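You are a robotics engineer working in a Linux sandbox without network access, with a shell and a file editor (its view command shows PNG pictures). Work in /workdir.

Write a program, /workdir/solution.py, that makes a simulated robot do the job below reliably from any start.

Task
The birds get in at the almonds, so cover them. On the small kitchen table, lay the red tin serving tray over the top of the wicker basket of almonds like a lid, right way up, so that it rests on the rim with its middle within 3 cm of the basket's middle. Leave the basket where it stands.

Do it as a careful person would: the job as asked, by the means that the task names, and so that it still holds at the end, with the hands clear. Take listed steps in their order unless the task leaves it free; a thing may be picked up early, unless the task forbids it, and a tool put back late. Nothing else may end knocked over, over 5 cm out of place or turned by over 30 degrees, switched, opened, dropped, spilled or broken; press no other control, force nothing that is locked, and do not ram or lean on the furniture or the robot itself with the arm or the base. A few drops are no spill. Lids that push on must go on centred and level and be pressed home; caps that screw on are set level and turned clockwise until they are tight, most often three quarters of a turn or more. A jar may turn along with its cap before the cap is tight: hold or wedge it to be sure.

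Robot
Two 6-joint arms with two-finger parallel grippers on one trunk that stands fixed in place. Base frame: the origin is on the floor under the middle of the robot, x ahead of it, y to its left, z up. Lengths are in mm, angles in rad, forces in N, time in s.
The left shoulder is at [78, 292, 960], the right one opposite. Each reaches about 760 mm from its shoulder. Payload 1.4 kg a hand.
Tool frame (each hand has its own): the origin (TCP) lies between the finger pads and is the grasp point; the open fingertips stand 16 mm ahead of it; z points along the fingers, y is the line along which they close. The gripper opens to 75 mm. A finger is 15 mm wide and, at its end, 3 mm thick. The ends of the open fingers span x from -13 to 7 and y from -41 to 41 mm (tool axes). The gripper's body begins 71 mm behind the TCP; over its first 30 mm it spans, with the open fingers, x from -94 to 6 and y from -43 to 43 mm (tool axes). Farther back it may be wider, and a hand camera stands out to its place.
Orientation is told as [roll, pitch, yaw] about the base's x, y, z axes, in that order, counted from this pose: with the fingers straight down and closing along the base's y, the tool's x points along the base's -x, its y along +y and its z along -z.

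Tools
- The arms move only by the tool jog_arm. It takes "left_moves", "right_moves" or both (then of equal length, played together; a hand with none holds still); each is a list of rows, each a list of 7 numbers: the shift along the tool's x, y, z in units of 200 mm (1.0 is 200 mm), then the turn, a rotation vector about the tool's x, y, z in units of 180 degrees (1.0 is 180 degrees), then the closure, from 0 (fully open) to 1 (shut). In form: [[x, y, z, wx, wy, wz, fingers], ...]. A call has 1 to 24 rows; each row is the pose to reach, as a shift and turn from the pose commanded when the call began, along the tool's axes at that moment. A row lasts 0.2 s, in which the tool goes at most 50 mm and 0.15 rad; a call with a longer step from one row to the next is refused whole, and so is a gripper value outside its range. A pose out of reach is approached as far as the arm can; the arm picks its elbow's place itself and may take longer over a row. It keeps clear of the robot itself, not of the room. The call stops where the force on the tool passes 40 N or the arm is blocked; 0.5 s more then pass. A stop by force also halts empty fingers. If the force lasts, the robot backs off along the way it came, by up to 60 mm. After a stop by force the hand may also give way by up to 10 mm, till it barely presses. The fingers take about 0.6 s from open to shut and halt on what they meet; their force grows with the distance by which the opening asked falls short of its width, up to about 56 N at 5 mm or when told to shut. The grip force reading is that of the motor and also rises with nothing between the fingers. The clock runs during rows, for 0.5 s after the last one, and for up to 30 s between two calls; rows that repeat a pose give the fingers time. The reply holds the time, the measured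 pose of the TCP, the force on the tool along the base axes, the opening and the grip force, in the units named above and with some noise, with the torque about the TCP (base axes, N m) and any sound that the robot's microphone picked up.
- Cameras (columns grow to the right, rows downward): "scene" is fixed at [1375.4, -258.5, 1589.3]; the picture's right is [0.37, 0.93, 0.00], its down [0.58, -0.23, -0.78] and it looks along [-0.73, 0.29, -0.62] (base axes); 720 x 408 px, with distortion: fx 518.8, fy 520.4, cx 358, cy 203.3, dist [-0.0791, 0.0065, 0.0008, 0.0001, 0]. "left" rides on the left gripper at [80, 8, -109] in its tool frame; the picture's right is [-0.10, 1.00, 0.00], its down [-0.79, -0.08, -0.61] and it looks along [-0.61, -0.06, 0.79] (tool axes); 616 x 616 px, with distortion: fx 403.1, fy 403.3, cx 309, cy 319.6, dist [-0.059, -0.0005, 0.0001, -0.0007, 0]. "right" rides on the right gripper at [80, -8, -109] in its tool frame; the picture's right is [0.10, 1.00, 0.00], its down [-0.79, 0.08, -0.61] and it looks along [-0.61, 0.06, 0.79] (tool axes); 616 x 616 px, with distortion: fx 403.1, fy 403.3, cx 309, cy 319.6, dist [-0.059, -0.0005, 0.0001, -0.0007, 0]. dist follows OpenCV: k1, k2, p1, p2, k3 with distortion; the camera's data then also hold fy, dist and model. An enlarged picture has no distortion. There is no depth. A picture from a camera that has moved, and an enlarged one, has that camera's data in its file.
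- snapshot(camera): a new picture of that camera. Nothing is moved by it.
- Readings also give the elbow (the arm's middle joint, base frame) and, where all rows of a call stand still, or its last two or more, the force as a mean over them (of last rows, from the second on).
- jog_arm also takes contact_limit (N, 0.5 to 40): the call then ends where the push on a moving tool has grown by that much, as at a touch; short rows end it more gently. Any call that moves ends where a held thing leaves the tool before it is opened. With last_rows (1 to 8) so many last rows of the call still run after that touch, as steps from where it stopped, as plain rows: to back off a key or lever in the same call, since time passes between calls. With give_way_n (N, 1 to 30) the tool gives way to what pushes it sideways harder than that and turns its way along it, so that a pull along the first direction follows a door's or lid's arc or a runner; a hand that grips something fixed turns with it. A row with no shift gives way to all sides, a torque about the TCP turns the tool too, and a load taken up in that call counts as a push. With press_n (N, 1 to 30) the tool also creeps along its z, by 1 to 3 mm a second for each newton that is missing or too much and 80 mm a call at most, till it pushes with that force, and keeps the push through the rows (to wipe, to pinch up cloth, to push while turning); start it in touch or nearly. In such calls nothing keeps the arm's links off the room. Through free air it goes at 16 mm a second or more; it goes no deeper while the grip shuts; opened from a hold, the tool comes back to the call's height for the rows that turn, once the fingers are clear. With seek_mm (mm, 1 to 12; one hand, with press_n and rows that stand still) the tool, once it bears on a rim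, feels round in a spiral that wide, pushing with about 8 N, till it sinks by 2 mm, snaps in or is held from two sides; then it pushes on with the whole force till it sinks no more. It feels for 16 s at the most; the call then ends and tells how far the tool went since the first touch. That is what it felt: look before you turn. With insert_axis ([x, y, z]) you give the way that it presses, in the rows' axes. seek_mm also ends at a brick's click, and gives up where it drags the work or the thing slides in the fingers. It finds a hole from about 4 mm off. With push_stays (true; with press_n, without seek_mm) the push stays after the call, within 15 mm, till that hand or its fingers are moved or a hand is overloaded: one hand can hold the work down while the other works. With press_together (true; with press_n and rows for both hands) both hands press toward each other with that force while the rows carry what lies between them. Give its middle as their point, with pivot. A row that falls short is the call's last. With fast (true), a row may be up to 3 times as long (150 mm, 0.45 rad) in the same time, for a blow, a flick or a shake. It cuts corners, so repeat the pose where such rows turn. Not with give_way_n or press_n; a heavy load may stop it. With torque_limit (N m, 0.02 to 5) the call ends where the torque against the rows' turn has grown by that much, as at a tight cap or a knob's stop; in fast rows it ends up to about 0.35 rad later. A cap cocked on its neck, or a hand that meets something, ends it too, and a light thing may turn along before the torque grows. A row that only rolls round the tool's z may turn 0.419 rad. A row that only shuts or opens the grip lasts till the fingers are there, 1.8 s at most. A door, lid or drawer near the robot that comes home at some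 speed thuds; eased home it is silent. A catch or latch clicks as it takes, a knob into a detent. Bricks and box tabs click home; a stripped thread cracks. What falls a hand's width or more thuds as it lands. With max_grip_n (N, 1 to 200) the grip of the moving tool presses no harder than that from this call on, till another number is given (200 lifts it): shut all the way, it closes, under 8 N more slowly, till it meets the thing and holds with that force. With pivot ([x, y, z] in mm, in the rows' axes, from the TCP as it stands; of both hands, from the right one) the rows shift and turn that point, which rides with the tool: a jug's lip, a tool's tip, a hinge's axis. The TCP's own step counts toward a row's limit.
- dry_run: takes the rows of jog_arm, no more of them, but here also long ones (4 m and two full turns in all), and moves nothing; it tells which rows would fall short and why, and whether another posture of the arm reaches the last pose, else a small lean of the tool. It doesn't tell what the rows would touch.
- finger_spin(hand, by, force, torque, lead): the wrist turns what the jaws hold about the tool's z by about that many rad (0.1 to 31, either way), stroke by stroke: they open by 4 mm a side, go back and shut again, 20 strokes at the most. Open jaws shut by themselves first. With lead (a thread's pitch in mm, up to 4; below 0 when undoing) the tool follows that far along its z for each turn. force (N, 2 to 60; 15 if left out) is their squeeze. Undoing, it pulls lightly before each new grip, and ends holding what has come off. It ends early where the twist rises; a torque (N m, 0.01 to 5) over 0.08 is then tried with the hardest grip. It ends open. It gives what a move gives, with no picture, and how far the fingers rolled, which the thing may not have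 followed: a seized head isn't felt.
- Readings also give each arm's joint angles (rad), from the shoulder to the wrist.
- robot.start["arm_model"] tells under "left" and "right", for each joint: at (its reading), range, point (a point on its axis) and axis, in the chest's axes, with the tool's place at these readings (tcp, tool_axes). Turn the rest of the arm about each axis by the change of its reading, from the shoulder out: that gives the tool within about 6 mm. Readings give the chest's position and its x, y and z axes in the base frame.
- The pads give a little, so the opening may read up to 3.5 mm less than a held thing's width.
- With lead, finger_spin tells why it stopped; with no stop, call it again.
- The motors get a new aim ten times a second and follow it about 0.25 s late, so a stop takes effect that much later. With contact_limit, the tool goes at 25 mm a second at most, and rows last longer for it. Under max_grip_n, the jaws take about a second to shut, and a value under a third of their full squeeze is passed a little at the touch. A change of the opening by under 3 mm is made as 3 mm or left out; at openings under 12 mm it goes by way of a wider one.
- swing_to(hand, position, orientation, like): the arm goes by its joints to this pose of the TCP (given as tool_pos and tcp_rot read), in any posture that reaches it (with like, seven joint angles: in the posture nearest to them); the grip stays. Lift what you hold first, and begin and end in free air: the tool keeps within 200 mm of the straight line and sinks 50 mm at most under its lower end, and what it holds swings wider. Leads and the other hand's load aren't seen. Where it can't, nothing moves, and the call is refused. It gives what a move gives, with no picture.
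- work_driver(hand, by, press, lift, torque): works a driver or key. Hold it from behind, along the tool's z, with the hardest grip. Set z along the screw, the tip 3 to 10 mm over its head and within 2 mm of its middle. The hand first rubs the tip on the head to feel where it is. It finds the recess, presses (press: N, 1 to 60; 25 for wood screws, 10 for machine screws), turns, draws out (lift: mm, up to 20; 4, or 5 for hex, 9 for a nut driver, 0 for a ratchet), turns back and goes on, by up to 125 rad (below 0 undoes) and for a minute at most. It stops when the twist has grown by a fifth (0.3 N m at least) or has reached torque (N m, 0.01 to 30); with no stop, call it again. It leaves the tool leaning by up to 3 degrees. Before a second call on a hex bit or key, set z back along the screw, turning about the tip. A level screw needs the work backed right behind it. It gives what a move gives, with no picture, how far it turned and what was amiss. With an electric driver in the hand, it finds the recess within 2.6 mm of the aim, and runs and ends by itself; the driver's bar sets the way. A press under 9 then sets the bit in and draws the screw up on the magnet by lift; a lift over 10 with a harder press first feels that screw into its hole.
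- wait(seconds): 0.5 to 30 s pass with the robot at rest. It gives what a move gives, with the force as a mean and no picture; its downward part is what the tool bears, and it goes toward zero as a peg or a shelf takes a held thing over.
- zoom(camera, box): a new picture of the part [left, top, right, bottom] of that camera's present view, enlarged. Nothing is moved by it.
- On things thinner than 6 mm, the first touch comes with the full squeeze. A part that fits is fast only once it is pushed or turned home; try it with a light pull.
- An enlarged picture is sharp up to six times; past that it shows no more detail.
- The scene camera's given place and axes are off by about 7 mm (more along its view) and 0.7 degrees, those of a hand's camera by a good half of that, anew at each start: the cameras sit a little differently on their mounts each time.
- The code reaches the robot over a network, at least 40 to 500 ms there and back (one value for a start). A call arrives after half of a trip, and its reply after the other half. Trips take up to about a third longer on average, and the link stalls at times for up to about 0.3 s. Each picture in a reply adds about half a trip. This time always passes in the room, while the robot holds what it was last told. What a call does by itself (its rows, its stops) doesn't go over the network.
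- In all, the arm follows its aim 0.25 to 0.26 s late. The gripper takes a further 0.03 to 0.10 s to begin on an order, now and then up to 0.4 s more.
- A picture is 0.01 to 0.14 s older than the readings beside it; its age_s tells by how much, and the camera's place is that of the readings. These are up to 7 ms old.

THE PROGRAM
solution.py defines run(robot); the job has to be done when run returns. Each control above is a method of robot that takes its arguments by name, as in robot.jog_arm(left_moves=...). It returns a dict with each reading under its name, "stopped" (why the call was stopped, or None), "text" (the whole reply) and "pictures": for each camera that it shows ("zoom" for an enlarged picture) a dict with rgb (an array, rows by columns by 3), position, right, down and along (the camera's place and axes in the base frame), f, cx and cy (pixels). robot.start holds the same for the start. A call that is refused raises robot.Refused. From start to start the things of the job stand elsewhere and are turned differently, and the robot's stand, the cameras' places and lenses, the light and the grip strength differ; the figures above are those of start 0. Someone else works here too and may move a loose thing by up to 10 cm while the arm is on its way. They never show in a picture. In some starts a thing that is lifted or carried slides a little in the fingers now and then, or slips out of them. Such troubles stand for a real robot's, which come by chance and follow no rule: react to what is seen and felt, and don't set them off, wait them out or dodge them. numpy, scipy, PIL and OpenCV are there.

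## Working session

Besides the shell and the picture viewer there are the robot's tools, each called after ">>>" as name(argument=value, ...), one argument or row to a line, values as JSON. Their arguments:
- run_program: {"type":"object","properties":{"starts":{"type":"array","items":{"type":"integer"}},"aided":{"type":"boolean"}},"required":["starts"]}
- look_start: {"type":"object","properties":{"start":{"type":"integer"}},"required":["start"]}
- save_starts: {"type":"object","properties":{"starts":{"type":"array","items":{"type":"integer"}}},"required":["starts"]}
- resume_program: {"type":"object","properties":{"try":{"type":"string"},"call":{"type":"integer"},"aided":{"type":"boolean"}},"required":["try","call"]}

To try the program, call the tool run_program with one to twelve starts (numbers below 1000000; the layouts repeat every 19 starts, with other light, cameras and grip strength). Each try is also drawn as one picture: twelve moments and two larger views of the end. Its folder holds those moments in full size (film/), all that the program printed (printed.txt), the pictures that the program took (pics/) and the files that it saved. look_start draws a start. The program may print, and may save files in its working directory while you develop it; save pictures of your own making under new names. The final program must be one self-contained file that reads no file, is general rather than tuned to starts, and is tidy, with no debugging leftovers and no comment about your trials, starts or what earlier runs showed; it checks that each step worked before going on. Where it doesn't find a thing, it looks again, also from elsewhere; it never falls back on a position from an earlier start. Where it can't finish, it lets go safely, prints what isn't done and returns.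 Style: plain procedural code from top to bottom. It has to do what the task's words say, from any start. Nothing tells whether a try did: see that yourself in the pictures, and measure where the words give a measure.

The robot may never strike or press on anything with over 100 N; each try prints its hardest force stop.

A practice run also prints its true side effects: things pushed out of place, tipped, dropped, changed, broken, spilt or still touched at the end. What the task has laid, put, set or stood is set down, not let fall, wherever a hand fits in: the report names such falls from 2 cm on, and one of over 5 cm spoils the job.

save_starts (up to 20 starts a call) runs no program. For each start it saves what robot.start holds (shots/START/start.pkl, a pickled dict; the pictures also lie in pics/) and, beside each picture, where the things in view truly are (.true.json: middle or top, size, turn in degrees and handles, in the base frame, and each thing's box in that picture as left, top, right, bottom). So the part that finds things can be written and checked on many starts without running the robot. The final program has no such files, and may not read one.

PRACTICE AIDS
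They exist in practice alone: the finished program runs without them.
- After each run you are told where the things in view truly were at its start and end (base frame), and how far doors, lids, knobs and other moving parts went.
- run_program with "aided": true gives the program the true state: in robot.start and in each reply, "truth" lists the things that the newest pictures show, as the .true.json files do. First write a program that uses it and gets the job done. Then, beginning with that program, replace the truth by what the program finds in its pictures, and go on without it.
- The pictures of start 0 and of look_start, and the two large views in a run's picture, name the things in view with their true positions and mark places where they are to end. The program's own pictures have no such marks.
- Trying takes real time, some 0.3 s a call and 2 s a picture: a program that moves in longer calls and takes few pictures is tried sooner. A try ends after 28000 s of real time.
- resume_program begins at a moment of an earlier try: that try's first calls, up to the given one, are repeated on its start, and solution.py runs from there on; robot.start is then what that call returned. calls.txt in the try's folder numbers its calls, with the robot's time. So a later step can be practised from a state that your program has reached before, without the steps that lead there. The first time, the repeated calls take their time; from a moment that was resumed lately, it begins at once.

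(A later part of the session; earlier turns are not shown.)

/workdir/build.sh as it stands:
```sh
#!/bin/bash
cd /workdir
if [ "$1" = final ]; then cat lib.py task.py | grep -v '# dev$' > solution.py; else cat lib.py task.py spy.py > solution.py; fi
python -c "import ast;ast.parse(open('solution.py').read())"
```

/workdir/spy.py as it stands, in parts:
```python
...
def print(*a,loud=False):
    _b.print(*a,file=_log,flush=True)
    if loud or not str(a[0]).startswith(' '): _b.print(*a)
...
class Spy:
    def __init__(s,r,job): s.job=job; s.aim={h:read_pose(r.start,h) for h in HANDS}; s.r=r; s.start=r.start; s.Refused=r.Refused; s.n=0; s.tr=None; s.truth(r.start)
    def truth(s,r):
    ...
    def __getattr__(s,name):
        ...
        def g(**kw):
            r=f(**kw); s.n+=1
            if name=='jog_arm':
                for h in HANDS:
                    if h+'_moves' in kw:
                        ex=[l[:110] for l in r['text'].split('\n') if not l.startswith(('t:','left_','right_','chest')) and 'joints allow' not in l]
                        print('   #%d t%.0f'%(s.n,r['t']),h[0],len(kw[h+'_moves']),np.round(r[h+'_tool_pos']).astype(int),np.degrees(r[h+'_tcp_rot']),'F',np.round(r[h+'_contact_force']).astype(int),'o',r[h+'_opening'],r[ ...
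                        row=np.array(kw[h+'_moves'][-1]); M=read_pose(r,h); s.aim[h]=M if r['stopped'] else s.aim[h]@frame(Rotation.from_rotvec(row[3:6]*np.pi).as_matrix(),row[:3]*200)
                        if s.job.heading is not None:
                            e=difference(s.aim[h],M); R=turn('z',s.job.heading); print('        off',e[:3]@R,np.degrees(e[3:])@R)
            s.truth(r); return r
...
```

>>> run_program(
  starts=[6,16,7,2],
  aided=true,
)

```text
start 6: the program ran to its end; ended at 48 s after 34 calls; force stops 0; side effects: none; picture: runs/011_start6/film.png
truly, at the start (base frame, mm): tin serving tray middle [682.0, 109.0, 771.0], turned 135.0 degrees; almond basket middle [502.0, 276.0, 775.0], turned 45.0 degrees; unshelled almond middle [442.0, 267.0, 775.0], turned 45.0 degrees; unshelled almond middle [479.0, 301.0, 775.0], turned 49.0 degrees; unshelled almond middle [470.0, 241.0, 775.0], turned 43.0 degrees; unshelled almond middle [511.0, 337.0, 775.0], turned 37.0 degrees; unshelled almond middle [501.0, 277.0, 775.0], turned 35.0 degrees; unshelled almond middle [534.0, 310.0, 775.0], turned 37.0 degrees; unshelled almond middle [493.0, 218.0, 775.0], turned 49.0 degrees; unshelled almond middle [528.0, 253.0, 775.0], turned 49.0 degrees; unshelled almond middle [560.0, 283.0, 775.0], turned 54.0 degrees; yellow purse middle [682.0, 399.0, 868.0], turned 100.0 degrees
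truly, at the end (base frame, mm): tin serving tray middle [503.0, 276.0, 801.0], turned 135.0 degrees; almond basket middle [501.0, 277.0, 775.0], turned 45.0 degrees; yellow purse middle [682.0, 399.0, 868.0], turned 100.0 degrees; fridge door middle [289.0, -473.0, 727.0], turned to 0.0 degrees (shut 0.0, open 105.0)
truly, parts that move: fridge door turns from 0 (shut) to 105 (open) degrees: 0 at the start, 0 to 0 on the way, 0 at the end
covered True 1.4479367003888983

start 16: the program ran to its end; ended at 70 s after 43 calls; force stops 0; side effects: none; picture: runs/011_start16/film.png
truly, at the start (base frame, mm): tin serving tray middle [712.0, 70.0, 771.0], turned 135.0 degrees; almond basket middle [537.0, 240.0, 775.0], turned 45.0 degrees; unshelled almond middle [477.0, 232.0, 775.0], turned 45.0 degrees; unshelled almond middle [505.0, 205.0, 775.0], turned 43.0 degrees; unshelled almond middle [514.0, 266.0, 775.0], turned 49.0 degrees; unshelled almond middle [529.0, 183.0, 775.0], turned 49.0 degrees; unshelled almond middle [537.0, 241.0, 775.0], turned 35.0 degrees; unshelled almond middle [546.0, 301.0, 775.0], turned 37.0 degrees; unshelled almond middle [563.0, 217.0, 775.0], turned 49.0 degrees; unshelled almond middle [570.0, 274.0, 775.0], turned 37.0 degrees; unshelled almond middle [595.0, 248.0, 775.0], turned 54.0 degrees
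truly, at the end (base frame, mm): tin serving tray middle [539.0, 239.0, 801.0], turned 135.0 degrees; almond basket middle [537.0, 240.0, 775.0], turned 45.0 degrees; yellow purse middle [718.0, 364.0, 868.0], turned 100.0 degrees
covered True 3.9209720017436442

start 7: the program ran to its end; ended at 87 s after 52 calls; force stops 0; side effects: none; picture: runs/011_start7/film.png
truly, at the start (base frame, mm): tin serving tray middle [650.0, -28.0, 771.0], turned 135.0 degrees; almond basket middle [467.0, 240.0, 775.0], turned 45.0 degrees; unshelled almond middle [406.0, 232.0, 775.0], turned 45.0 degrees; unshelled almond middle [434.0, 205.0, 775.0], turned 43.0 degrees; unshelled almond middle [458.0, 183.0, 775.0], turned 49.0 degrees; unshelled almond middle [444.0, 266.0, 775.0], turned 49.0 degrees; unshelled almond middle [466.0, 242.0, 775.0], turned 35.0 degrees; unshelled almond middle [492.0, 218.0, 775.0], turned 49.0 degrees; unshelled almond middle [475.0, 301.0, 775.0], turned 37.0 degrees; unshelled almond middle [499.0, 274.0, 775.0], turned 37.0 degrees; unshelled almond middle [524.0, 248.0, 775.0], turned 54.0 degrees; yellow purse middle [647.0, 364.0, 868.0], turned 100.0 degrees
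truly, at the end (base frame, mm): tin serving tray middle [460.0, 248.0, 801.0], turned 135.0 degrees; almond basket middle [467.0, 240.0, 775.0], turned 45.0 degrees; yellow purse middle [647.0, 364.0, 868.0], turned 100.0 degrees
covered True 6.595832617177543

start 2: the program ran to its end; ended at 49 s after 31 calls; force stops 0; side effects: none; picture: runs/011_start2/film.png
truly, at the start (base frame, mm): tin serving tray middle [608.0, -31.0, 771.0], turned 135.0 degrees; almond basket middle [431.0, 205.0, 775.0], turned 45.0 degrees; unshelled almond middle [408.0, 231.0, 775.0], turned 49.0 degrees; unshelled almond middle [371.0, 196.0, 775.0], turned 45.0 degrees; unshelled almond middle [440.0, 266.0, 775.0], turned 37.0 degrees; unshelled almond middle [431.0, 206.0, 775.0], turned 35.0 degrees; unshelled almond middle [399.0, 170.0, 775.0], turned 43.0 degrees; unshelled almond middle [463.0, 239.0, 775.0], turned 37.0 degrees; unshelled almond middle [457.0, 182.0, 775.0], turned 49.0 degrees; unshelled almond middle [423.0, 148.0, 775.0], turned 49.0 degrees; unshelled almond middle [489.0, 213.0, 775.0], turned 54.0 degrees; yellow purse middle [612.0, 329.0, 868.0], turned 100.0 degrees
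truly, at the end (base frame, mm): tin serving tray middle [434.0, 203.0, 801.0], turned 135.0 degrees; almond basket middle [431.0, 205.0, 775.0], turned 45.0 degrees; unshelled almond middle [399.0, 170.0, 775.0], turned 43.0 degrees; unshelled almond middle [371.0, 196.0, 775.0], turned 45.0 degrees; unshelled almond middle [423.0, 148.0, 775.0], turned 49.0 degrees; unshelled almond middle [431.0, 206.0, 775.0], turned 35.0 degrees; unshelled almond middle [408.0, 231.0, 775.0], turned 49.0 degrees; unshelled almond middle [457.0, 182.0, 775.0], turned 49.0 degrees; unshelled almond middle [463.0, 239.0, 775.0], turned 37.0 degrees; unshelled almond middle [489.0, 213.0, 775.0], turned 54.0 degrees; unshelled almond middle [440.0, 266.0, 775.0], turned 37.0 degrees; yellow purse middle [612.0, 329.0, 868.0], turned 100.0 degrees
covered True 2.0824623357243786
```

```bash
cd /workdir && cat > lg.sh <<'EOF'
#!/bin/bash
# usage: lg.sh rundir [pattern]
grep -E "${2:-plan|TRUE|sag|short|OUT|\[.[a-z]}" runs/$1/log.txt | grep -v yel | sed 's/  */ /g; s/\.0\b//g; s/np\.float64//g' | cut -c1-${3:-120}
EOF
chmod +x lg.sh; ./lg.sh 011_start6 "plan|TRUE|sag|short|OUT|off|basket|tip|err"; echo; ./lg.sh 011_start16;  echo; ./lg.sh 011_start7 "plan|TRUE|short|OUT|basket"
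```

```text
 TRUE tin [682, 109, 771] 135 0 [760, 782]
 TRUE alm [502, 276, 775] 45 0 [760, 790]
 basket [495 286 760 | r-0 p-0 y43.7] 0.73 True
 basket [506 276 760 | r-0 p-0 y44.4] 0.71 True
 plan {'hand': 'left', 'lift': True, 'along': (20), 'lean_along': (27), 'lean_out': 0}
 off [-3.5 0.2 1. ] [0.3 0.3 0. ]
 off [ 0.4 -0.3 -7.2] [ 0.7 -0.1 -0.2]
 basket [507 276 760 | r-0 p-0 y44.7] 0.71 False
 err [-4.3 -5.4 6.3 0. -4.3 -0.2]
 plan {'hand': 'left', 'lift': True, 'along': (40), 'lean_along': (27), 'lean_out': 0}
 off [ 0.4 0. -5.3] [ 0.1 0.4 -0.3]
 basket [506 276 760 | r-0 p0 y45.1] 0.52 False
 err [-2.7 -3.9 6.8 -0.1 -4.4 -0.8]
 off [-2.4 -1.2 -4.4] [0. 0.5 0.2]
 tip [-104.8 52.1 28. ]
 off [-3.4 -2. -5.4] [-0.1 0. 0.1]
 tip [-106.5 40.9 8.4]
 off [-2. -1.6 -5.4] [-0.1 -0. 0.3]
 TRUE tin [683, 110, 771] 135 0 [760, 782]
 sag [ 9. -14.4 26.5] [-3.6 -2.5 -0.3]
 off [ 8.1 -13.4 22.3] [-4. -3. -0.4]
 TRUE tin [679, 111, 818] 135 1 [803, 833]
 (basket [507 276 760 | r-0 p0 y45] 0.4375
 off [ 14.7 -22.9 32.6] [-6. -3.5 0. ]
 TRUE tin [619, 158, 804] 134 4 [782, 825]
 TRUE alm [501, 277, 775] 45 0 [760, 790]
 TRUE tin [620, 158, 805] 134 3 [784, 826]
 (basket False 0
 off [ 13.4 -16.9 25.9] [-5.1 -3.4 -0.2]
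 TRUE tin [634, 155, 832] 135 2 [816, 848]
 (basket False 0
 off [ 12.6 -15.9 20.4] [-4.3 -3.6 -0.8]
 TRUE tin [585, 205, 826] 136 0 [813, 838]
 (basket False 0
 off [ 15. -15.3 16.5] [-4.2 -3.8 -0.8]
 TRUE tin [532, 251, 823] 135 0 [811, 835]
 (basket False 0
 off [ 13.8 -14.4 13.6] [-4.2 -4. -0.9]
 TRUE tin [504, 277, 821] 135 1 [808, 833]
 (basket False 0
 off [ 12.1 -13.3 7.3] [-3.1 -3.1 -0.6]
 TRUE tin [504, 276, 810] 135 2 [793, 827]
 (basket False 0
 off [ 11.7 -13.7 5. ] [-2.7 -2.8 -0.5]
 TRUE tin [503, 276, 803] 135 1 [789, 818]
 (basket False 0
 off [ 0. -0.8 -2. ] [ 0.1 -0.2 -0.2]
 TRUE tin [503, 276, 802] 135 1 [789, 816]
 (basket False 0
 off [ 0.3 -0.7 -1.7] [-0. -0.1 0.1]
 TRUE tin [503, 276, 801] 135 0 [790, 812]
 off [ 1.8 -2.8 5.2] [-0.7 -0.2 -0.3]

 TRUE tin [712, 70, 771] 135 0 [760, 782]
 TRUE alm [537, 240, 775] 45 0 [760, 790]
 plan {'hand': 'left', 'lift': True, 'along': (70), 'lean_along': (27), 'lean_out': 0}
 plan {'hand': 'left', 'lift': True, 'along': (70), 'lean_along': (27), 'lean_out': 0}
 TRUE tin [702, 2, 771] 135 0 [760, 782]
 plan {'hand': 'left', 'lift': True, 'along': (100), 'lean_along': (27), 'lean_out': 0}
 plan {'hand': 'left', 'lift': True, 'along': (90), 'lean_along': (27), 'lean_out': 0}
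 TRUE tin [703, 2, 771] 135 0 [760, 782]
 sag [ 8.2 -19.5 31.8] [-4.9 -2.4 -0.2]
 TRUE tin [705, -2, 825] 135 1 [811, 838]
 TRUE tin [705, -2, 824] 135 1 [811, 838]
 TRUE tin [658, 53, 807] 135 2 [790, 823]
 TRUE tin [662, 55, 812] 135 1 [797, 826]
 TRUE tin [627, 114, 828] 135 0 [816, 840]
 TRUE tin [587, 171, 825] 136 0 [813, 838]
 TRUE tin [550, 226, 828] 135 0 [816, 839]
 TRUE tin [541, 235, 824] 135 1 [810, 838]
 TRUE tin [544, 235, 815] 135 1 [801, 830]
 TRUE tin [543, 238, 805] 135 1 [790, 821]
 TRUE tin [539, 238, 802] 136 1 [788, 817]
 TRUE tin [539, 239, 801] 135 0 [790, 812]

 TRUE tin [650, -28, 771] 135 0 [760, 782]
 TRUE alm [467, 240, 775] 45 0 [760, 790]
 basket [453 251 760 | r0 p-0 y45.8] 0.64 True
 basket [458 238 760 | r0 p0 y45.1] 1 True
 plan {'hand': 'right', 'lift': False, 'along': (0), 'lean_along': (27), 'lean_out': 0}
 basket [458 238 760 | r0 p0 y45.1] 0.99 False
 plan {'hand': 'right', 'lift': False, 'along': (0), 'lean_along': (27), 'lean_out': 0}
 basket [458 238 760 | r0 p0 y45] 1 False
 TRUE tin [650, -27, 771] 135 0 [760, 782]
 TRUE tin [652, -27, 772] 135 0 [760, 784]
 (basket [458 238 760 | r0 p0 y45] 1
 TRUE tin [615, 15, 771] 133 0 [760, 782]
 (basket [459 238 760 | r-0 p0 y45.1] 0.9910714285714286
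 basket [459 238 760 | r-0 p0 y45.2] 1 False
 plan {'hand': 'left', 'lift': True, 'along': (10), 'lean_along': (27), 'lean_out': 0}
 basket [459 238 760 | r-0 p0 y45.2] 0.99 False
 plan {'hand': 'left', 'lift': True, 'along': (0), 'lean_along': (27), 'lean_out': 0}
 basket [459 238 760 | r-0 p0 y45.2] 0.99 False
 TRUE tin [617, 17, 771] 133 0 [760, 782]
 TRUE tin [620, 14, 834] 135 1 [821, 848]
 (basket [458 238 760 | r0 p0 y45.1] 1
 TRUE tin [574, 67, 810] 135 2 [793, 826]
 (basket [456 240 760 | r0 p-0 y42.5] 0.9553571428571429
 TRUE tin [580, 73, 820] 135 1 [804, 835]
 TRUE tin [580, 73, 820] 135 1 [805, 835]
 (basket [459 237 760 | r-0 p0 y45.3] 1
 TRUE tin [543, 132, 834] 136 1 [822, 847]
 (basket [458 238 760 | r0 p-0 y45.8] 0.6517857142857143
 TRUE tin [503, 188, 827] 135 0 [815, 839]
 (basket False 0
 TRUE tin [464, 245, 826] 135 0 [814, 838]
 (basket False 0
 TRUE tin [467, 245, 812] 135 1 [798, 826]
 (basket False 0
 TRUE tin [465, 247, 806] 135 0 [794, 818]
 (basket False 0
 TRUE tin [460, 248, 802] 135 1 [788, 817]
 (basket False 0
 TRUE tin [460, 248, 801] 135 0 [790, 812]
```

```bash
cd /workdir && python - <<'EOF'
s=open('spy.py').read()
s=s.replace("""                        if s.job.heading is not None:
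""","""                        s.data.append((h,np.delete(r[h+'_joint angles'],2),s.aim[h].copy(),M,None if s.job.tray is None else s.job.tray.copy(),r[h+'_opening'],len(kw[h+'_moves'])))
                        import pickle; pickle.dump((s.data,{k:{a:b for a,b in vars(v).items() if a!='finger_pictures'} for k,v in s.job.arms.items()}),open('data.pkl','wb'))
                        if s.job.heading is not None:
""").replace("s.job=job;","s.job=job; s.data=[];")
open('spy.py','w').write(s)
EOF
./build.sh
```

```text
(no output)
```

>>> run_program(
  starts=[8,9,10,13,14,15,17,18],
  aided=true,
)

```text
start 8: the program ran to its end; ended at 47 s after 32 calls; force stops 0; side effects: none; picture: runs/012_start8/film.png
truly, at the start (base frame, mm): tin serving tray middle [660.0, 57.0, 771.0], turned 135.0 degrees; almond basket middle [467.0, 240.0, 775.0], turned 45.0 degrees; unshelled almond middle [406.0, 232.0, 775.0], turned 45.0 degrees; unshelled almond middle [434.0, 205.0, 775.0], turned 43.0 degrees; unshelled almond middle [444.0, 266.0, 775.0], turned 49.0 degrees; unshelled almond middle [466.0, 241.0, 775.0], turned 35.0 degrees; unshelled almond middle [458.0, 183.0, 775.0], turned 49.0 degrees; unshelled almond middle [475.0, 301.0, 775.0], turned 37.0 degrees; unshelled almond middle [492.0, 217.0, 775.0], turned 49.0 degrees; unshelled almond middle [499.0, 274.0, 775.0], turned 37.0 degrees; unshelled almond middle [524.0, 248.0, 775.0], turned 54.0 degrees; yellow purse middle [647.0, 364.0, 868.0], turned 100.0 degrees
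truly, at the end (base frame, mm): tin serving tray middle [469.0, 239.0, 801.0], turned 135.0 degrees; almond basket middle [467.0, 240.0, 775.0], turned 45.0 degrees; yellow purse middle [647.0, 364.0, 868.0], turned 100.0 degrees; fridge door middle [254.0, -508.0, 727.0], turned to 0.0 degrees (shut 0.0, open 105.0)
truly, parts that move: fridge door turns from 0 (shut) to 105 (open) degrees: 0 at the start, 0 to 0 on the way, 0 at the end
covered True 3.411615062213036

start 9: the program ran to its end; ended at 90 s after 53 calls; force stops 0; side effects: none; picture: runs/012_start9/film.png
truly, at the start (base frame, mm): tin serving tray middle [669.0, 7.0, 771.0], turned 135.0 degrees; almond basket middle [431.0, 205.0, 775.0], turned 45.0 degrees; unshelled almond middle [371.0, 196.0, 775.0], turned 45.0 degrees; unshelled almond middle [408.0, 231.0, 775.0], turned 49.0 degrees; unshelled almond middle [399.0, 170.0, 775.0], turned 43.0 degrees; unshelled almond middle [431.0, 206.0, 775.0], turned 35.0 degrees; unshelled almond middle [440.0, 266.0, 775.0], turned 37.0 degrees; unshelled almond middle [423.0, 148.0, 775.0], turned 49.0 degrees; unshelled almond middle [463.0, 239.0, 775.0], turned 37.0 degrees; unshelled almond middle [457.0, 182.0, 775.0], turned 49.0 degrees; unshelled almond middle [489.0, 213.0, 775.0], turned 54.0 degrees; yellow purse middle [612.0, 329.0, 868.0], turned 100.0 degrees
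truly, at the end (base frame, mm): tin serving tray middle [433.0, 205.0, 801.0], turned 135.0 degrees; almond basket middle [402.0, 243.0, 775.0], turned 43.0 degrees; yellow purse middle [612.0, 329.0, 868.0], turned 100.0 degrees
covered True 5.6846304734552175

start 10: the program ran to its end; ended at 55 s after 34 calls; force stops 0; side effects: none; picture: runs/012_start10/film.png
truly, at the start (base frame, mm): tin serving tray middle [613.0, 13.0, 771.0], turned 135.0 degrees; almond basket middle [467.0, 240.0, 775.0], turned 45.0 degrees; unshelled almond middle [406.0, 232.0, 775.0], turned 45.0 degrees; unshelled almond middle [444.0, 266.0, 775.0], turned 49.0 degrees; unshelled almond middle [434.0, 205.0, 775.0], turned 43.0 degrees; unshelled almond middle [466.0, 241.0, 775.0], turned 35.0 degrees; unshelled almond middle [475.0, 301.0, 775.0], turned 37.0 degrees; unshelled almond middle [458.0, 183.0, 775.0], turned 49.0 degrees; unshelled almond middle [499.0, 274.0, 775.0], turned 37.0 degrees; unshelled almond middle [492.0, 217.0, 775.0], turned 49.0 degrees; unshelled almond middle [524.0, 248.0, 775.0], turned 54.0 degrees; yellow purse middle [647.0, 364.0, 868.0], turned 100.0 degrees
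truly, at the end (base frame, mm): tin serving tray middle [470.0, 239.0, 801.0], turned 136.0 degrees; almond basket middle [467.0, 240.0, 775.0], turned 45.0 degrees; yellow purse middle [647.0, 364.0, 868.0], turned 100.0 degrees; fridge door middle [254.0, -508.0, 727.0], turned to 0.0 degrees (shut 0.0, open 105.0)
truly, parts that move: fridge door turns from 0 (shut) to 105 (open) degrees: 0 at the start, 0 to 0 on the way, 0 at the end
covered True 8.304611584016694

start 13: the program ran to its end; ended at 51 s after 33 calls; force stops 0; side effects: none; picture: runs/012_start13/film.png
truly, at the start (base frame, mm): tin serving tray middle [598.0, -51.0, 771.0], turned 135.0 degrees; almond basket middle [431.0, 205.0, 775.0], turned 45.0 degrees; unshelled almond middle [371.0, 196.0, 775.0], turned 45.0 degrees; unshelled almond middle [408.0, 231.0, 775.0], turned 49.0 degrees; unshelled almond middle [440.0, 266.0, 775.0], turned 37.0 degrees; unshelled almond middle [399.0, 170.0, 775.0], turned 43.0 degrees; unshelled almond middle [431.0, 206.0, 775.0], turned 35.0 degrees; unshelled almond middle [463.0, 239.0, 775.0], turned 37.0 degrees; unshelled almond middle [423.0, 148.0, 775.0], turned 49.0 degrees; unshelled almond middle [457.0, 182.0, 775.0], turned 49.0 degrees; unshelled almond middle [489.0, 213.0, 775.0], turned 54.0 degrees; yellow purse middle [612.0, 329.0, 868.0], turned 100.0 degrees
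truly, at the end (base frame, mm): tin serving tray middle [435.0, 202.0, 801.0], turned 135.0 degrees; almond basket middle [431.0, 205.0, 775.0], turned 45.0 degrees; unshelled almond middle [399.0, 170.0, 775.0], turned 43.0 degrees; unshelled almond middle [422.0, 148.0, 775.0], turned 49.0 degrees; unshelled almond middle [371.0, 196.0, 775.0], turned 45.0 degrees; unshelled almond middle [430.0, 206.0, 775.0], turned 35.0 degrees; unshelled almond middle [457.0, 182.0, 775.0], turned 49.0 degrees; unshelled almond middle [408.0, 231.0, 775.0], turned 49.0 degrees; unshelled almond middle [463.0, 239.0, 775.0], turned 37.0 degrees; unshelled almond middle [489.0, 213.0, 775.0], turned 54.0 degrees; unshelled almond middle [440.0, 266.0, 775.0], turned 37.0 degrees; yellow purse middle [612.0, 329.0, 868.0], turned 100.0 degrees
covered True 1.8047972395138372

start 14: the program ran to its end; ended at 112 s after 60 calls; force stops 0; side effects: none; picture: runs/012_start14/film.png
truly, at the start (base frame, mm): tin serving tray middle [614.0, 34.0, 771.0], turned 135.0 degrees; almond basket middle [431.0, 205.0, 775.0], turned 45.0 degrees; unshelled almond middle [371.0, 196.0, 775.0], turned 45.0 degrees; unshelled almond middle [408.0, 231.0, 775.0], turned 49.0 degrees; unshelled almond middle [399.0, 170.0, 775.0], turned 43.0 degrees; unshelled almond middle [440.0, 266.0, 775.0], turned 37.0 degrees; unshelled almond middle [431.0, 206.0, 775.0], turned 35.0 degrees; unshelled almond middle [463.0, 239.0, 775.0], turned 37.0 degrees; unshelled almond middle [423.0, 148.0, 775.0], turned 49.0 degrees; unshelled almond middle [457.0, 182.0, 775.0], turned 49.0 degrees; unshelled almond middle [489.0, 213.0, 775.0], turned 54.0 degrees;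 yellow purse middle [612.0, 329.0, 868.0], turned 100.0 degrees
truly, at the end (base frame, mm): tin serving tray middle [434.0, 203.0, 801.0], turned 135.0 degrees; almond basket middle [430.0, 206.0, 775.0], turned 44.0 degrees; yellow purse middle [612.0, 329.0, 868.0], turned 100.0 degrees
covered True 4.2686874206483125

start 15: the program ran to its end; ended at 51 s after 34 calls; force stops 0; side effects: none; picture: runs/012_start15/film.png
truly, at the start (base frame, mm): tin serving tray middle [641.0, 32.0, 771.0], turned 135.0 degrees; almond basket middle [467.0, 240.0, 775.0], turned 45.0 degrees; unshelled almond middle [406.0, 232.0, 775.0], turned 45.0 degrees; unshelled almond middle [434.0, 205.0, 775.0], turned 43.0 degrees; unshelled almond middle [444.0, 266.0, 775.0], turned 49.0 degrees; unshelled almond middle [466.0, 241.0, 775.0], turned 35.0 degrees; unshelled almond middle [458.0, 183.0, 775.0], turned 49.0 degrees; unshelled almond middle [475.0, 301.0, 775.0], turned 37.0 degrees; unshelled almond middle [492.0, 217.0, 775.0], turned 49.0 degrees; unshelled almond middle [499.0, 274.0, 775.0], turned 37.0 degrees; unshelled almond middle [524.0, 248.0, 775.0], turned 54.0 degrees; yellow purse middle [647.0, 364.0, 868.0], turned 100.0 degrees
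truly, at the end (base frame, mm): tin serving tray middle [465.0, 242.0, 801.0], turned 136.0 degrees; almond basket middle [467.0, 240.0, 775.0], turned 45.0 degrees; yellow purse middle [647.0, 364.0, 868.0], turned 100.0 degrees
covered True 2.236187540316293

start 17: the program ran to its end; ended at 169 s after 88 calls; force stops 0; side effects: none; picture: runs/012_start17/film.png
truly, at the start (base frame, mm): tin serving tray middle [619.0, 30.0, 771.0], turned 135.0 degrees; almond basket middle [467.0, 240.0, 775.0], turned 45.0 degrees; unshelled almond middle [406.0, 232.0, 775.0], turned 45.0 degrees; unshelled almond middle [444.0, 266.0, 775.0], turned 49.0 degrees; unshelled almond middle [434.0, 205.0, 775.0], turned 43.0 degrees; unshelled almond middle [466.0, 241.0, 775.0], turned 35.0 degrees; unshelled almond middle [475.0, 301.0, 775.0], turned 37.0 degrees; unshelled almond middle [458.0, 183.0, 775.0], turned 49.0 degrees; unshelled almond middle [499.0, 274.0, 775.0], turned 37.0 degrees; unshelled almond middle [492.0, 217.0, 775.0], turned 49.0 degrees; unshelled almond middle [524.0, 248.0, 775.0], turned 54.0 degrees; yellow purse middle [647.0, 364.0, 868.0], turned 100.0 degrees
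truly, at the end (base frame, mm): tin serving tray middle [470.0, 240.0, 801.0], turned 135.0 degrees; almond basket middle [467.0, 240.0, 775.0], turned 45.0 degrees; yellow purse middle [647.0, 364.0, 868.0], turned 100.0 degrees; fridge door middle [254.0, -508.0, 727.0], turned to 0.0 degrees (shut 0.0, open 105.0)
truly, parts that move: fridge door turns from 0 (shut) to 105 (open) degrees: 0 at the start, 0 to 0 on the way, 0 at the end
covered True 2.201537285960643

start 18: the program ran to its end; ended at 55 s after 32 calls; force stops 0; side effects: none; picture: runs/012_start18/film.png
truly, at the start (base frame, mm): tin serving tray middle [624.0, 50.0, 771.0], turned 135.0 degrees; almond basket middle [502.0, 276.0, 775.0], turned 45.0 degrees; unshelled almond middle [442.0, 267.0, 775.0], turned 45.0 degrees; unshelled almond middle [470.0, 241.0, 775.0], turned 43.0 degrees; unshelled almond middle [479.0, 301.0, 775.0], turned 49.0 degrees; unshelled almond middle [493.0, 218.0, 775.0], turned 49.0 degrees; unshelled almond middle [501.0, 277.0, 775.0], turned 35.0 degrees; unshelled almond middle [528.0, 253.0, 775.0], turned 49.0 degrees; unshelled almond middle [511.0, 337.0, 775.0], turned 37.0 degrees; unshelled almond middle [534.0, 310.0, 775.0], turned 37.0 degrees; unshelled almond middle [560.0, 283.0, 775.0], turned 54.0 degrees
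truly, at the end (base frame, mm): tin serving tray middle [505.0, 273.0, 801.0], turned 135.0 degrees; almond basket middle [503.0, 276.0, 775.0], turned 45.0 degrees; yellow purse middle [682.0, 399.0, 868.0], turned 100.0 degrees; fridge door middle [289.0, -473.0, 727.0], turned to 0.0 degrees (shut 0.0, open 105.0)
truly, parts that move: fridge door turns from 0 (shut) to 105 (open) degrees: 0 at the start, 0 to 0 on the way, 0 at the end
covered True 1.6541660808813479
```

```bash
cd /workdir && ./lg.sh 012_start9 "plan|TRUE|short|OUT|basket|  tray|\[.[a-z]|in hand" | tail -48; echo; ./lg.sh 012_start14 "plan|TRUE|short|OUT|\[.[a-z]|tip" 220; echo; ./lg.sh 012_start17 "plan|TRUE|short|OUT|\[.[a-z]" 220
```

```text
 TRUE tin [585, -20, 771] 134 0 [760, 782]
 tray [590 -27 762 | r-0.4 p-0.1 y43.2] 0.94
 short 4
 TRUE tin [591, -27, 838] 135 2 [819, 857]
 TRUE tin [587, -24, 830] 135 1 [815, 845]
 tray [594 -30 824.8 | r-1.8 p1.3 y44.2] 0.94
 (basket [442 198 760 | r-0 p-0 y44.2] 0.9464285714285714
 in hand [-109 14 -5.5 | r-24.9 p-0.4 y-0.3]
 TRUE tin [524, 48, 780] 133 3 [761, 800]
 TRUE alm [402, 243, 775] 43 0 [760, 790]
 TRUE tin [528, 45, 786] 133 2 [768, 804]
 tray [531 41 773.2 | r1.8 p0.5 y43] 0.96
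 (basket [415 235 760 | r-0 p-0 y42.4] 0.6785714285714286
 in hand [-106 -10 22 | r-26.9 p-0.9 y-0.1]
 TRUE tin [566, 21, 846] 135 3 [826, 865]
 tray [570 16 833.8 | r-3.5 p0.6 y44.9] 0.97
 (basket [415 235 760 | r-0 p-0 y42.5] 0.7321428571428571
 in hand [-107 7 6.8 | r-23.9 p-0.9 y-0.2]
 TRUE tin [528, 80, 815] 135 1 [800, 829]
 tray [533 75 802.3 | r0.3 p0.1 y44.8] 0.97
 (basket [415 235 760 | r-0 p-0 y42.3] 0.6071428571428571
 in hand [-109 9 7.4 | r-23.8 p-0.8 y-0.2]
 TRUE tin [487, 138, 826] 135 1 [811, 841]
 tray [491 133 811.3 | r0 p-0.6 y44.7] 0.97
 (basket False 0
 in hand [-110 8 8.8 | r-23.8 p-0.6 y-0.2]
 TRUE tin [446, 194, 827] 134 1 [814, 841]
 tray [449 190 809.4 | r0.2 p0.1 y43.8] 0.96
 (basket False 0
 in hand [-111 6 10.8 | r-24.2 p-0.6 y0]
 TRUE tin [440, 203, 825] 135 1 [812, 838]
 tray [443 198 808.1 | r0.1 p-0 y44.2] 0.96
 (basket False 0
 in hand [-112 7 10.2 | r-24.2 p-0.3 y-0.1]
 TRUE tin [441, 203, 816] 135 1 [801, 831]
 tray [445 198 798.9 | r-1.5 p-0.4 y44.3] 0.96
 (basket False 0
 in hand [-112 8 9.7 | r-23.9 p-0.3 y-0.2]
 TRUE tin [438, 204, 806] 135 0 [793, 818]
 tray [442 198 788.7 | r-0.3 p0.1 y44.2] 0.96
 (basket False 0
 in hand [-112 8 10.2 | r-23.9 p-0.3 y-0.3]
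 TRUE tin [433, 205, 802] 135 1 [787, 817]
 tray [437 200 784.9 | r0.7 p0.7 y44.3] 0.96
 (basket False 0
 in hand [-114 8 10.1 | r-23.8 p-0 y-0.3]
 TRUE tin [433, 205, 801] 135 0 [790, 812]
 tray [437 200 784.1 | r-0.6 p0.4 y44.3] 1

 TRUE tin [614, 34, 771] 135 0 [760, 782]
 TRUE alm [431, 205, 775] 45 0 [760, 790]
 plan {'hand': 'left', 'lift': True, 'along': (0), 'lean_along': (27), 'lean_out': 0}
 plan {'hand': 'left', 'lift': True, 'along': (0), 'lean_along': (27), 'lean_out': 0}
 tip [-106.3 10.9 29. ]
 tip [-107.8 -1.3 9.5]
 TRUE tin [614, 33, 771] 135 0 [760, 782]
 TRUE tin [613, 32, 814] 135 1 [800, 828]
 TRUE tin [613, 32, 814] 135 1 [800, 829]
 TRUE tin [560, 75, 823] 135 1 [810, 837]
 #18 t36 l 12 [448 36 860] [ 2.6 -34.4 -45. ] F [ 2 -2 0] o 0 41 q [101 15 -9] ['stopped in row 9 (left hand): the held thing left the tool; the commanded pose is now the measured one']
 TRUE tin [531, 104, 791] 135 7 [760, 822]
 plan {'hand': 'left', 'lift': True, 'along': (0), 'lean_along': (14), 'lean_out': 0}
 plan {'hand': 'left', 'lift': True, 'along': (0), 'lean_along': (14), 'lean_out': 0}
 tip [-106. 5.2 29.8]
 tip [-106.5 -1.5 9.7]
 TRUE tin [531, 104, 791] 135 7 [760, 823]
 #33 t65 l 10 [445 26 835] [ 0.5 -15.7 -43.4] F [ 0 0 -1] o 0 40.8 q [74 44 -7] ['stopped in row 10 (left hand): the held thing left the tool; the commanded pose is now the measured one']
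 TRUE tin [527, 103, 791] 134 7 [760, 823]
 TRUE alm [430, 206, 775] 44 0 [760, 790]
 plan {'hand': 'left', 'lift': True, 'along': (0), 'lean_along': (14), 'lean_out': 0}
 plan {'hand': 'left', 'lift': True, 'along': (0), 'lean_along': (14), 'lean_out': 0}
 tip [-106.4 3.9 32.4]
 tip [-107. 0.6 5.5]
 TRUE tin [524, 101, 817] 135 1 [802, 833]
 TRUE tin [476, 153, 824] 135 0 [813, 836]
 TRUE tin [436, 205, 827] 135 1 [814, 839]
 TRUE tin [439, 203, 812] 135 1 [797, 827]
 TRUE tin [434, 203, 802] 135 0 [789, 814]
 TRUE tin [434, 203, 801] 135 0 [790, 812]

 TRUE tin [619, 30, 771] 135 0 [760, 782]
 TRUE alm [467, 240, 775] 45 0 [760, 790]
 plan {'hand': 'left', 'lift': True, 'along': (10), 'lean_along': (27), 'lean_out': 0}
 plan {'hand': 'left', 'lift': True, 'along': (0), 'lean_along': (27), 'lean_out': 0}
 TRUE tin [693, 70, 771] 136 0 [760, 782]
 plan {'hand': 'left', 'lift': True, 'along': (40), 'lean_along': (27), 'lean_out': 0}
 plan {'hand': 'left', 'lift': True, 'along': (50), 'lean_along': (27), 'lean_out': 0}
 TRUE tin [694, 71, 771] 136 0 [760, 782]
 #21 t44 l 15 [588 24 848] [ 2.5 -31.5 -48.7] F [0 0 1] o 0 40.8 q [ 39 46 -19] ['stopped in row 15 (left hand): the held thing left the tool; the commanded pose is now the measured one']
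 TRUE tin [689, 68, 771] 135 0 [760, 782]
 plan {'hand': 'left', 'lift': True, 'along': (40), 'lean_along': (27), 'lean_out': 0}
 plan {'hand': 'left', 'lift': True, 'along': (40), 'lean_along': (27), 'lean_out': 0}
 TRUE tin [690, 69, 771] 135 0 [760, 782]
 #36 t73 l 15 [593 15 840] [ 2.9 -32.6 -49. ] F [ 3 -2 0] o 0 43 q [ 37 44 -18] ['stopped in row 11 (left hand): the held thing left the tool; the commanded pose is now the measured one']
 TRUE tin [684, 73, 771] 135 0 [760, 782]
 plan {'hand': 'left', 'lift': True, 'along': (30), 'lean_along': (27), 'lean_out': 0}
 plan {'hand': 'left', 'lift': True, 'along': (40), 'lean_along': (27), 'lean_out': 0}
 TRUE tin [687, 74, 771] 135 0 [760, 783]
 #51 t101 l 14 [592 20 849] [ 3.8 -33.9 -49.4] F [ 2 -1 0] o 0 43.2 q [ 44 40 -18] ['stopped in row 11 (left hand): the held thing left the tool; the commanded pose is now the measured one']
 TRUE tin [679, 77, 771] 135 0 [760, 782]
 plan {'hand': 'left', 'lift': True, 'along': (20), 'lean_along': (27), 'lean_out': 0}
 plan {'hand': 'left', 'lift': True, 'along': (30), 'lean_along': (27), 'lean_out': 0}
 TRUE tin [681, 78, 771] 135 0 [760, 782]
 TRUE tin [677, 77, 811] 135 1 [796, 827]
 TRUE tin [680, 76, 821] 135 0 [809, 833]
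 TRUE tin [657, 56, 822] 135 1 [809, 835]
 TRUE tin [605, 99, 827] 135 1 [814, 841]
 TRUE tin [557, 148, 825] 135 0 [813, 837]
 TRUE tin [508, 197, 826] 135 1 [813, 839]
 TRUE tin [467, 239, 820] 135 3 [801, 838]
 TRUE tin [469, 240, 806] 135 1 [790, 822]
 TRUE tin [470, 240, 804] 135 2 [788, 821]
 TRUE tin [470, 240, 803] 135 1 [789, 817]
 TRUE tin [470, 240, 801] 135 0 [790, 812]
```

```bash
cd /workdir && ./lg.sh 012_start9 "plan|#|off|sag|steer|err" 130 | sed -n 22,56p; echo; ./lg.sh 012_start17 "#|tip|in hand|err" 130 | sed -n 8,70p
```

```text
 off [-2.2 9.7 0.1] [ 1.6 -0.2 -0. ]
 #18 t31 l 3 [445 -28 778] [ -1.9 -25.9 -46.4] F [ 4 -3 -1] o 45.4 0.1 q [83 22 -6] 
 off [-0.7 8.9 -0.2] [ 1.3 -0.5 0.2]
 #19 t34 l 10 [421 -6 835] [ -2. -25.5 -46.3] F [ 4 -3 -1] o 45.4 0.1 q [90 27 -6] 
 off [1.9 0.8 5. ] [-0.4 -0.1 -0.1]
 plan {'hand': 'left', 'lift': True, 'along': (10), 'lean_along': (27), 'lean_out': 0}
 #21 t38 l 9 [447 -18 903] [ 2.6 -14.6 -23.4] F [-6 6 -2] o 74.9 0.1 q [40 71 16] 
 off [-0.9 -0.7 -3.9] [ 0.4 -0.2 0.2]
 err [ 2. -15. 0.8 -1. -3.3 0.9]
 plan {'hand': 'left', 'lift': True, 'along': (10), 'lean_along': (27), 'lean_out': 0}
 #24 t43 l 14 [485 -60 830] [ -1.3 -24.7 -46.6] F [-1 0 2] o 30.4 0 q [50 45 -6] 
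 off [ 0.3 2.1 -9. ] [ 0.7 0.5 -0.4]
 err [ 1.5 -15.4 1.6 -1.3 -3. 0.7]
 #27 t47 l 8 [489 -64 799] [ -1.8 -23.6 -47. ] F [-5 4 1] o 30.4 0 q [47 44 -6] 
 off [ 1.1 0.4 -6. ] [ 0.2 0.2 -0.1]
 #28 t49 l 7 [500 -74 781] [ -1.7 -24.6 -46.9] F [-2 2 1] o 30.4 0 q [40 44 -6] 
 off [ 0.3 2.8 -7. ] [ 0.8 -0. 0.1]
 #29 t51 l 3 [500 -74 780] [ -1.8 -24.4 -46.9] F [-5 5 0] o 2.6 52.8 q [39 45 -6] 
 off [ 0.7 2.8 -5.7] [ 0.6 -0.1 0.1]
 sag [ 5. -13.2 25.8] [-3.4 -1.6 -0.1]
 steer [590 -27 808 | r0 p0 y44.3]
 #31 t54 l 13 [500 -76 834] [ -2.4 -23.8 -45.8] F [ 3 -3 -3] o 2.6 53.2 q [18 63 -5] 
 off [ 5.5 -10.1 17.9] [-3.6 -2.1 0.1]
 steer [555 28 808 | r0 p0 y44.3]
 #33 t58 l 12 [455 -19 809] [ -1.1 -22.2 -47.3] F [-5 3 -5] o 2.6 52.8 q [73 35 -8] 
 off [ 10.3 -13.8 24.6] [-3.5 -2.1 1.1]
 steer [555 28 808 | r0 p0 y44.3]
 #35 t62 l 9 [482 -33 854] [ -1. -24.5 -45.5] F [-3 2 -3] o 2.6 53.1 q [58 45 -7] 
 off [ 9.7 -11.7 13.5] [-3. -2.6 0.5]
 steer [530 73 808 | r0 p0 y44.3]
 #37 t66 l 13 [443 24 823] [ -0.6 -20.5 -45.8] F [ 4 -4 -4] o 2.6 52.7 q [ 83 34 -10] 
 off [ 8.6 -10.7 18.3] [-3.4 -2.8 -0.2]
 steer [492 131 808 | r0 p0 y44.3]
 #39 t70 l 12 [401 81 832] [ -0.2 -20.8 -46.1] F [ 3 -3 -4] o 2.6 53.2 q [105 27 -13] 
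 off [ 9. -11.1 14.7] [-3.5 -2.4 -0.7]

 #14 t31 l 14 [565 42 834] [ 0.2 -29.8 -45.9] F [-1 0 1] o 30.2 0.1 q [ 55 39 -17] 
 err [ 0.7 4.3 -5.1 1.4 2.5 1.9]
 #17 t35 l 8 [569 38 807] [ 0.7 -29.7 -46.4] F [-4 2 1] o 30.2 0.2 q [ 55 35 -17] 
 tip [-105.5 63.2 27.9]
 #18 t38 l 8 [580 26 788] [ 0.8 -30.1 -46.7] F [-8 5 1] o 30.2 0.1 q [ 49 35 -17] 
 tip [-106.8 47.6 8.4]
 #19 t39 l 3 [579 25 788] [ 0.6 -29.8 -46.7] F [-3 3 2] o 2.7 56.7 q [ 48 36 -17] 
 #21 t44 l 15 [588 24 848] [ 2.5 -31.5 -48.7] F [0 0 1] o 0 40.8 q [ 39 46 -19] ['stopped in row 15 (left hand): the held thing le
 in hand [-99 37 69.8 | r-28.5 p-1.7 y-1]
 #23 t48 l 3 [588 24 846] [ 2.5 -31.6 -48.7] F [ 6 -3 0] o 44.7 0 q [ 39 45 -19] 
 #24 t50 l 10 [566 45 902] [ 2.8 -31.6 -48.5] F [ 6 -4 1] o 44.7 0.2 q [ 50 47 -19] 
 #26 t55 l 9 [534 73 912] [ 1.9 -19.5 -22.3] F [-6 2 -2] o 74.8 0 q [37 67 3] 
 err [ 0.3 4.7 -4.6 1.6 1.3 2.2]
 #29 t60 l 14 [569 33 836] [ 0.3 -30. -46.5] F [1 0 2] o 30 0 q [ 51 41 -17] 
 err [ 0.5 4.9 -5.1 1.6 2.4 2.1]
 #32 t65 l 8 [572 29 807] [ 0.5 -29.7 -47.2] F [-4 2 1] o 30 0.2 q [ 51 37 -18] 
 tip [-106.8 52.6 27.9]
 #33 t67 l 7 [582 18 788] [ 1.1 -30.1 -47.4] F [-7 5 0] o 30 0 q [ 44 38 -17] 
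 tip [-107.2 37.2 8.5]
 #34 t69 l 3 [583 16 788] [ 0.7 -30.2 -47.4] F [-4 3 1] o 2.7 57 q [ 43 38 -17] 
 #36 t73 l 15 [593 15 840] [ 2.9 -32.6 -49. ] F [ 3 -2 0] o 0 43 q [ 37 44 -18] ['stopped in row 11 (left hand): the held thing le
 in hand [-102 21 61.2 | r-29.7 p-2.1 y-0.7]
 #38 t76 l 3 [593 15 838] [ 2.9 -32.5 -49. ] F [ 4 -2 1] o 44.7 0.1 q [ 37 44 -18] 
 #39 t79 l 10 [569 38 889] [ 2.8 -32. -48.7] F [ 7 -4 0] o 44.7 0.1 q [ 50 45 -19] 
 #41 t83 l 9 [530 72 907] [ 2.3 -20.4 -22.7] F [ 2 -1 2] o 74.8 0 q [44 62 3] 
 err [-0.1 3.6 -4.6 1.7 1.3 2.2]
 #44 t89 l 14 [562 41 832] [ 0.3 -29.5 -46.8] F [ 2 -2 2] o 29.8 0 q [ 56 38 -18] 
 err [ 0.6 4.3 -4.8 1.5 2.5 2. ]
 #47 t93 l 8 [568 35 807] [ 0.2 -29.1 -46.9] F [-4 3 1] o 29.8 0.1 q [ 53 37 -18] 
 tip [-106.3 52.5 27.5]
 #48 t95 l 7 [577 23 788] [ 1.1 -30.6 -47.7] F [1 0 2] o 29.8 0 q [ 51 34 -18] 
 tip [-107.7 37.6 8.9]
 #49 t97 l 3 [578 23 788] [ 1.2 -31. -47.8] F [-1 1 1] o 2.7 57.2 q [ 51 33 -18] 
 #51 t101 l 14 [592 20 849] [ 3.8 -33.9 -49.4] F [ 2 -1 0] o 0 43.2 q [ 44 40 -18] ['stopped in row 11 (left hand): the held thing
 in hand [-99 18 70.7 | r-31 p-2.6 y-0.8]
 #53 t104 l 3 [592 20 849] [ 3.9 -33.8 -49.4] F [-1 0 0] o 44.9 0 q [ 44 40 -18] 
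 #54 t107 l 11 [564 42 902] [ 3.8 -33.3 -49. ] F [ 6 -4 0] o 44.9 0 q [ 55 42 -19] 
 #56 t111 l 9 [532 69 911] [ 2.7 -20.8 -22.7] F [0 0 1] o 75 0 q [42 63 4] 
 err [ 0.8 3.2 -4.3 1.8 1.4 2.4]
 #59 t116 l 14 [563 38 832] [ 0. -29.5 -46.7] F [-6 3 0] o 30.7 0 q [ 55 39 -18] 
 err [ 1.3 3.7 -4.5 1.7 2.6 1.9]
 #62 t121 l 8 [570 31 811] [ 0.8 -30.1 -47.2] F [-4 2 1] o 30.7 0.2 q [ 54 36 -18] 
 tip [-106.4 41. 32.1]
 #63 t123 l 8 [578 23 787] [ 0.6 -30.2 -46.9] F [-10 5 2] o 30.7 0.4 q [ 49 35 -17] 
 tip [-107.1 29.5 8.5]
 #64 t125 l 3 [578 21 788] [ 0.6 -30.7 -47.1] F [2 0 2] o 2.7 56.9 q [ 49 35 -17] 
 #66 t130 l 15 [576 21 832] [ 0.4 -29.7 -47.5] F [-2 1 -4] o 2.7 57 q [ 41 45 -17] 
 in hand [-108 28 12.4 | r-27.9 p-1 y-0.6]
 #68 t132 l 5 [579 21 840] [ 1.7 -31.1 -48.4] F [ 6 -3 -4] o 2.7 56.7 q [ 44 43 -18] 
 in hand [-108 28 12.6 | r-28 p-1.2 y-0.6]
 #70 t136 l 8 [555 -1 840] [ 2.1 -31. -48.6] F [ 7 -3 -2] o 2.7 56.8 q [ 52 39 -15] 
 in hand [-111 29 11.3 | r-27.8 p-0.9 y-0.7]
 #72 t140 l 12 [503 45 843] [ 2.4 -30.9 -48.3] F [ 6 -4 -4] o 2.7 56.9 q [ 84 25 -16] 
 in hand [-108 30 10.1 | r-27.5 p-0.8 y-0.3]
 #74 t144 l 12 [456 94 841] [ 1.7 -30.9 -48. ] F [ 4 -3 -4] o 2.7 56.8 q [105 17 -19] 
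 in hand [-108 31 8.6 | r-27.4 p-1 y-0.5]
 #76 t149 l 12 [406 144 841] [ 1.7 -31.3 -48.2] F [ 4 -2 -4] o 2.7 56.6 q [123 12 -22] 
 in hand [-108 31 7.4 | r-27.7 p-1.5 y-0.5]
 #78 t153 l 11 [366 185 838] [ 2. -30.8 -48. ] F [ 4 -2 -4] o 2.7 57.2 q [135 10 -26] 
 in hand [-107 31 7.2 | r-30.8 p-1.8 y-0.4]
 #80 t156 l 6 [367 186 820] [ 3.5 -34.3 -49. ] F [ 0 0 -1] o 2.7 57.3 q [140 0 -27] 
 in hand [-108 31 6.8 | r-30.8 p-2.1 y-0.7]
 #82 t159 l 4 [367 185 817] [ 3.7 -34.5 -49.2] F [-3 1 2] o 2.7 56.5 q [141 0 -27] 
```

```bash
cd /workdir && sed -n 29,36p runs/012_start9/calls.txt; cat > solution.py <<'EOF'
import numpy as np
def run(robot):
    def show(r):
        t=r.get('truth'); t=t.get('things',t) if isinstance(t,dict) else t
        x=[x for x in t or [] if x['name'][:3]=='tin']
        print(r.get('t'),r.get('left_tool_pos'),r.get('left_tcp_rot'),r.get('left_joint angles'),x and (x[0]['centre'],x[0]['tilt']))
    show(robot.start); print(robot.start['text'][-400:])
    for k in range(3): show(robot.snapshot(camera='scene'))
    for k in range(5): show(robot.wait(seconds=0.5))
EOF
```

```text
29 50.6 s jog_arm
30 50.9 s zoom
31 54.5 s jog_arm
32 54.7 s zoom
33 58.5 s jog_arm
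34 58.7 s zoom
35 61.9 s jog_arm
36 62.2 s zoom
```

>>> resume_program(
  try="012_start9",
  call=33,
  aided=true,
)

```text
start 9: the program ran to its end; ended at 66 s after 8 calls; force stops 0; side effects: serving tray is still touched; picture: runs/013_start9/film.png
truly, at the start (base frame, mm): tin serving tray middle [669.0, 7.0, 771.0], turned 135.0 degrees; almond basket middle [431.0, 205.0, 775.0], turned 45.0 degrees; unshelled almond middle [371.0, 196.0, 775.0], turned 45.0 degrees; unshelled almond middle [408.0, 231.0, 775.0], turned 49.0 degrees; unshelled almond middle [399.0, 170.0, 775.0], turned 43.0 degrees; unshelled almond middle [431.0, 206.0, 775.0], turned 35.0 degrees; unshelled almond middle [440.0, 266.0, 775.0], turned 37.0 degrees; unshelled almond middle [423.0, 148.0, 775.0], turned 49.0 degrees; unshelled almond middle [463.0, 239.0, 775.0], turned 37.0 degrees; unshelled almond middle [457.0, 182.0, 775.0], turned 49.0 degrees; unshelled almond middle [489.0, 213.0, 775.0], turned 54.0 degrees; yellow purse middle [612.0, 329.0, 868.0], turned 100.0 degrees
truly, at the end (base frame, mm): tin serving tray middle [542.0, 34.0, 803.0], turned 134.0 degrees; almond basket middle [402.0, 243.0, 775.0], turned 43.0 degrees; unshelled almond middle [393.0, 184.0, 775.0], turned 48.0 degrees; unshelled almond middle [428.0, 218.0, 775.0], turned 48.0 degrees; unshelled almond middle [370.0, 207.0, 775.0], turned 42.0 degrees; unshelled almond middle [402.0, 243.0, 775.0], turned 34.0 degrees; unshelled almond middle [461.0, 247.0, 775.0], turned 52.0 degrees; unshelled almond middle [343.0, 233.0, 775.0], turned 44.0 degrees; unshelled almond middle [436.0, 274.0, 775.0], turned 35.0 degrees; unshelled almond middle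 [381.0, 268.0, 775.0], turned 47.0 degrees; unshelled almond middle [414.0, 302.0, 775.0], turned 35.0 degrees; yellow purse middle [612.0, 329.0, 868.0], turned 100.0 degrees
58.5 [455.0, -18.7, 809.0] [-0.019, -0.387, -0.825] [0.665, 0.864, 0.0, 1.285, 0.613, 1.492, -0.148] ([524.0, 48.0, 780.0], 3)
04, 0.003, 0.0]
right_contact_force: [-0.2, 0.0, 0.4]
right_ft_torque: [0.04, -0.01, -0.01]
right_opening: 74.9
right_grasp_force: 0.1
right_joint angles: [0.599, -0.084, 0.0, 1.829, 1.396, 1.566, 0.599]
right_elbow: [57.9, -300.8, 1223.2]
left joints allow a turn about the tool's z of: [1.92, -2.269]
chest position: [0.1, 0.1, 960.1]
chest axes: [[1.0, 0.0, 0.0], [0.0, 1.0, 0.0], [0.0, 0.0, 1.0]]
None None None None ([527.0, 45.0, 786.0], 2)
None None None None ([536.0, 37.0, 797.0], 0)
None None None None ([541.0, 33.0, 803.0], 1)
60.7 [456.0, -19.6, 812.3] [-0.021, -0.388, -0.817] [0.665, 0.864, 0.0, 1.269, 0.628, 1.492, -0.141] ([541.0, 34.0, 803.0], 1)
61.9 [456.1, -19.5, 812.4] [-0.021, -0.388, -0.817] [0.665, 0.864, 0.0, 1.269, 0.628, 1.492, -0.141] ([541.0, 34.0, 803.0], 1)
63.1 [456.2, -19.5, 812.5] [-0.021, -0.388, -0.817] [0.665, 0.864, 0.0, 1.269, 0.628, 1.492, -0.141] ([541.0, 34.0, 803.0], 1)
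64.4 [456.3, -19.5, 812.6] [-0.021, -0.388, -0.817] [0.665, 0.864, 0.0, 1.269, 0.628, 1.492, -0.141] ([541.0, 34.0, 803.0], 1)
65.6 [456.4, -19.5, 812.7] [-0.021, -0.389, -0.817] [0.665, 0.862, 0.0, 1.269, 0.628, 1.492, -0.141] ([542.0, 34.0, 803.0], 1)
```

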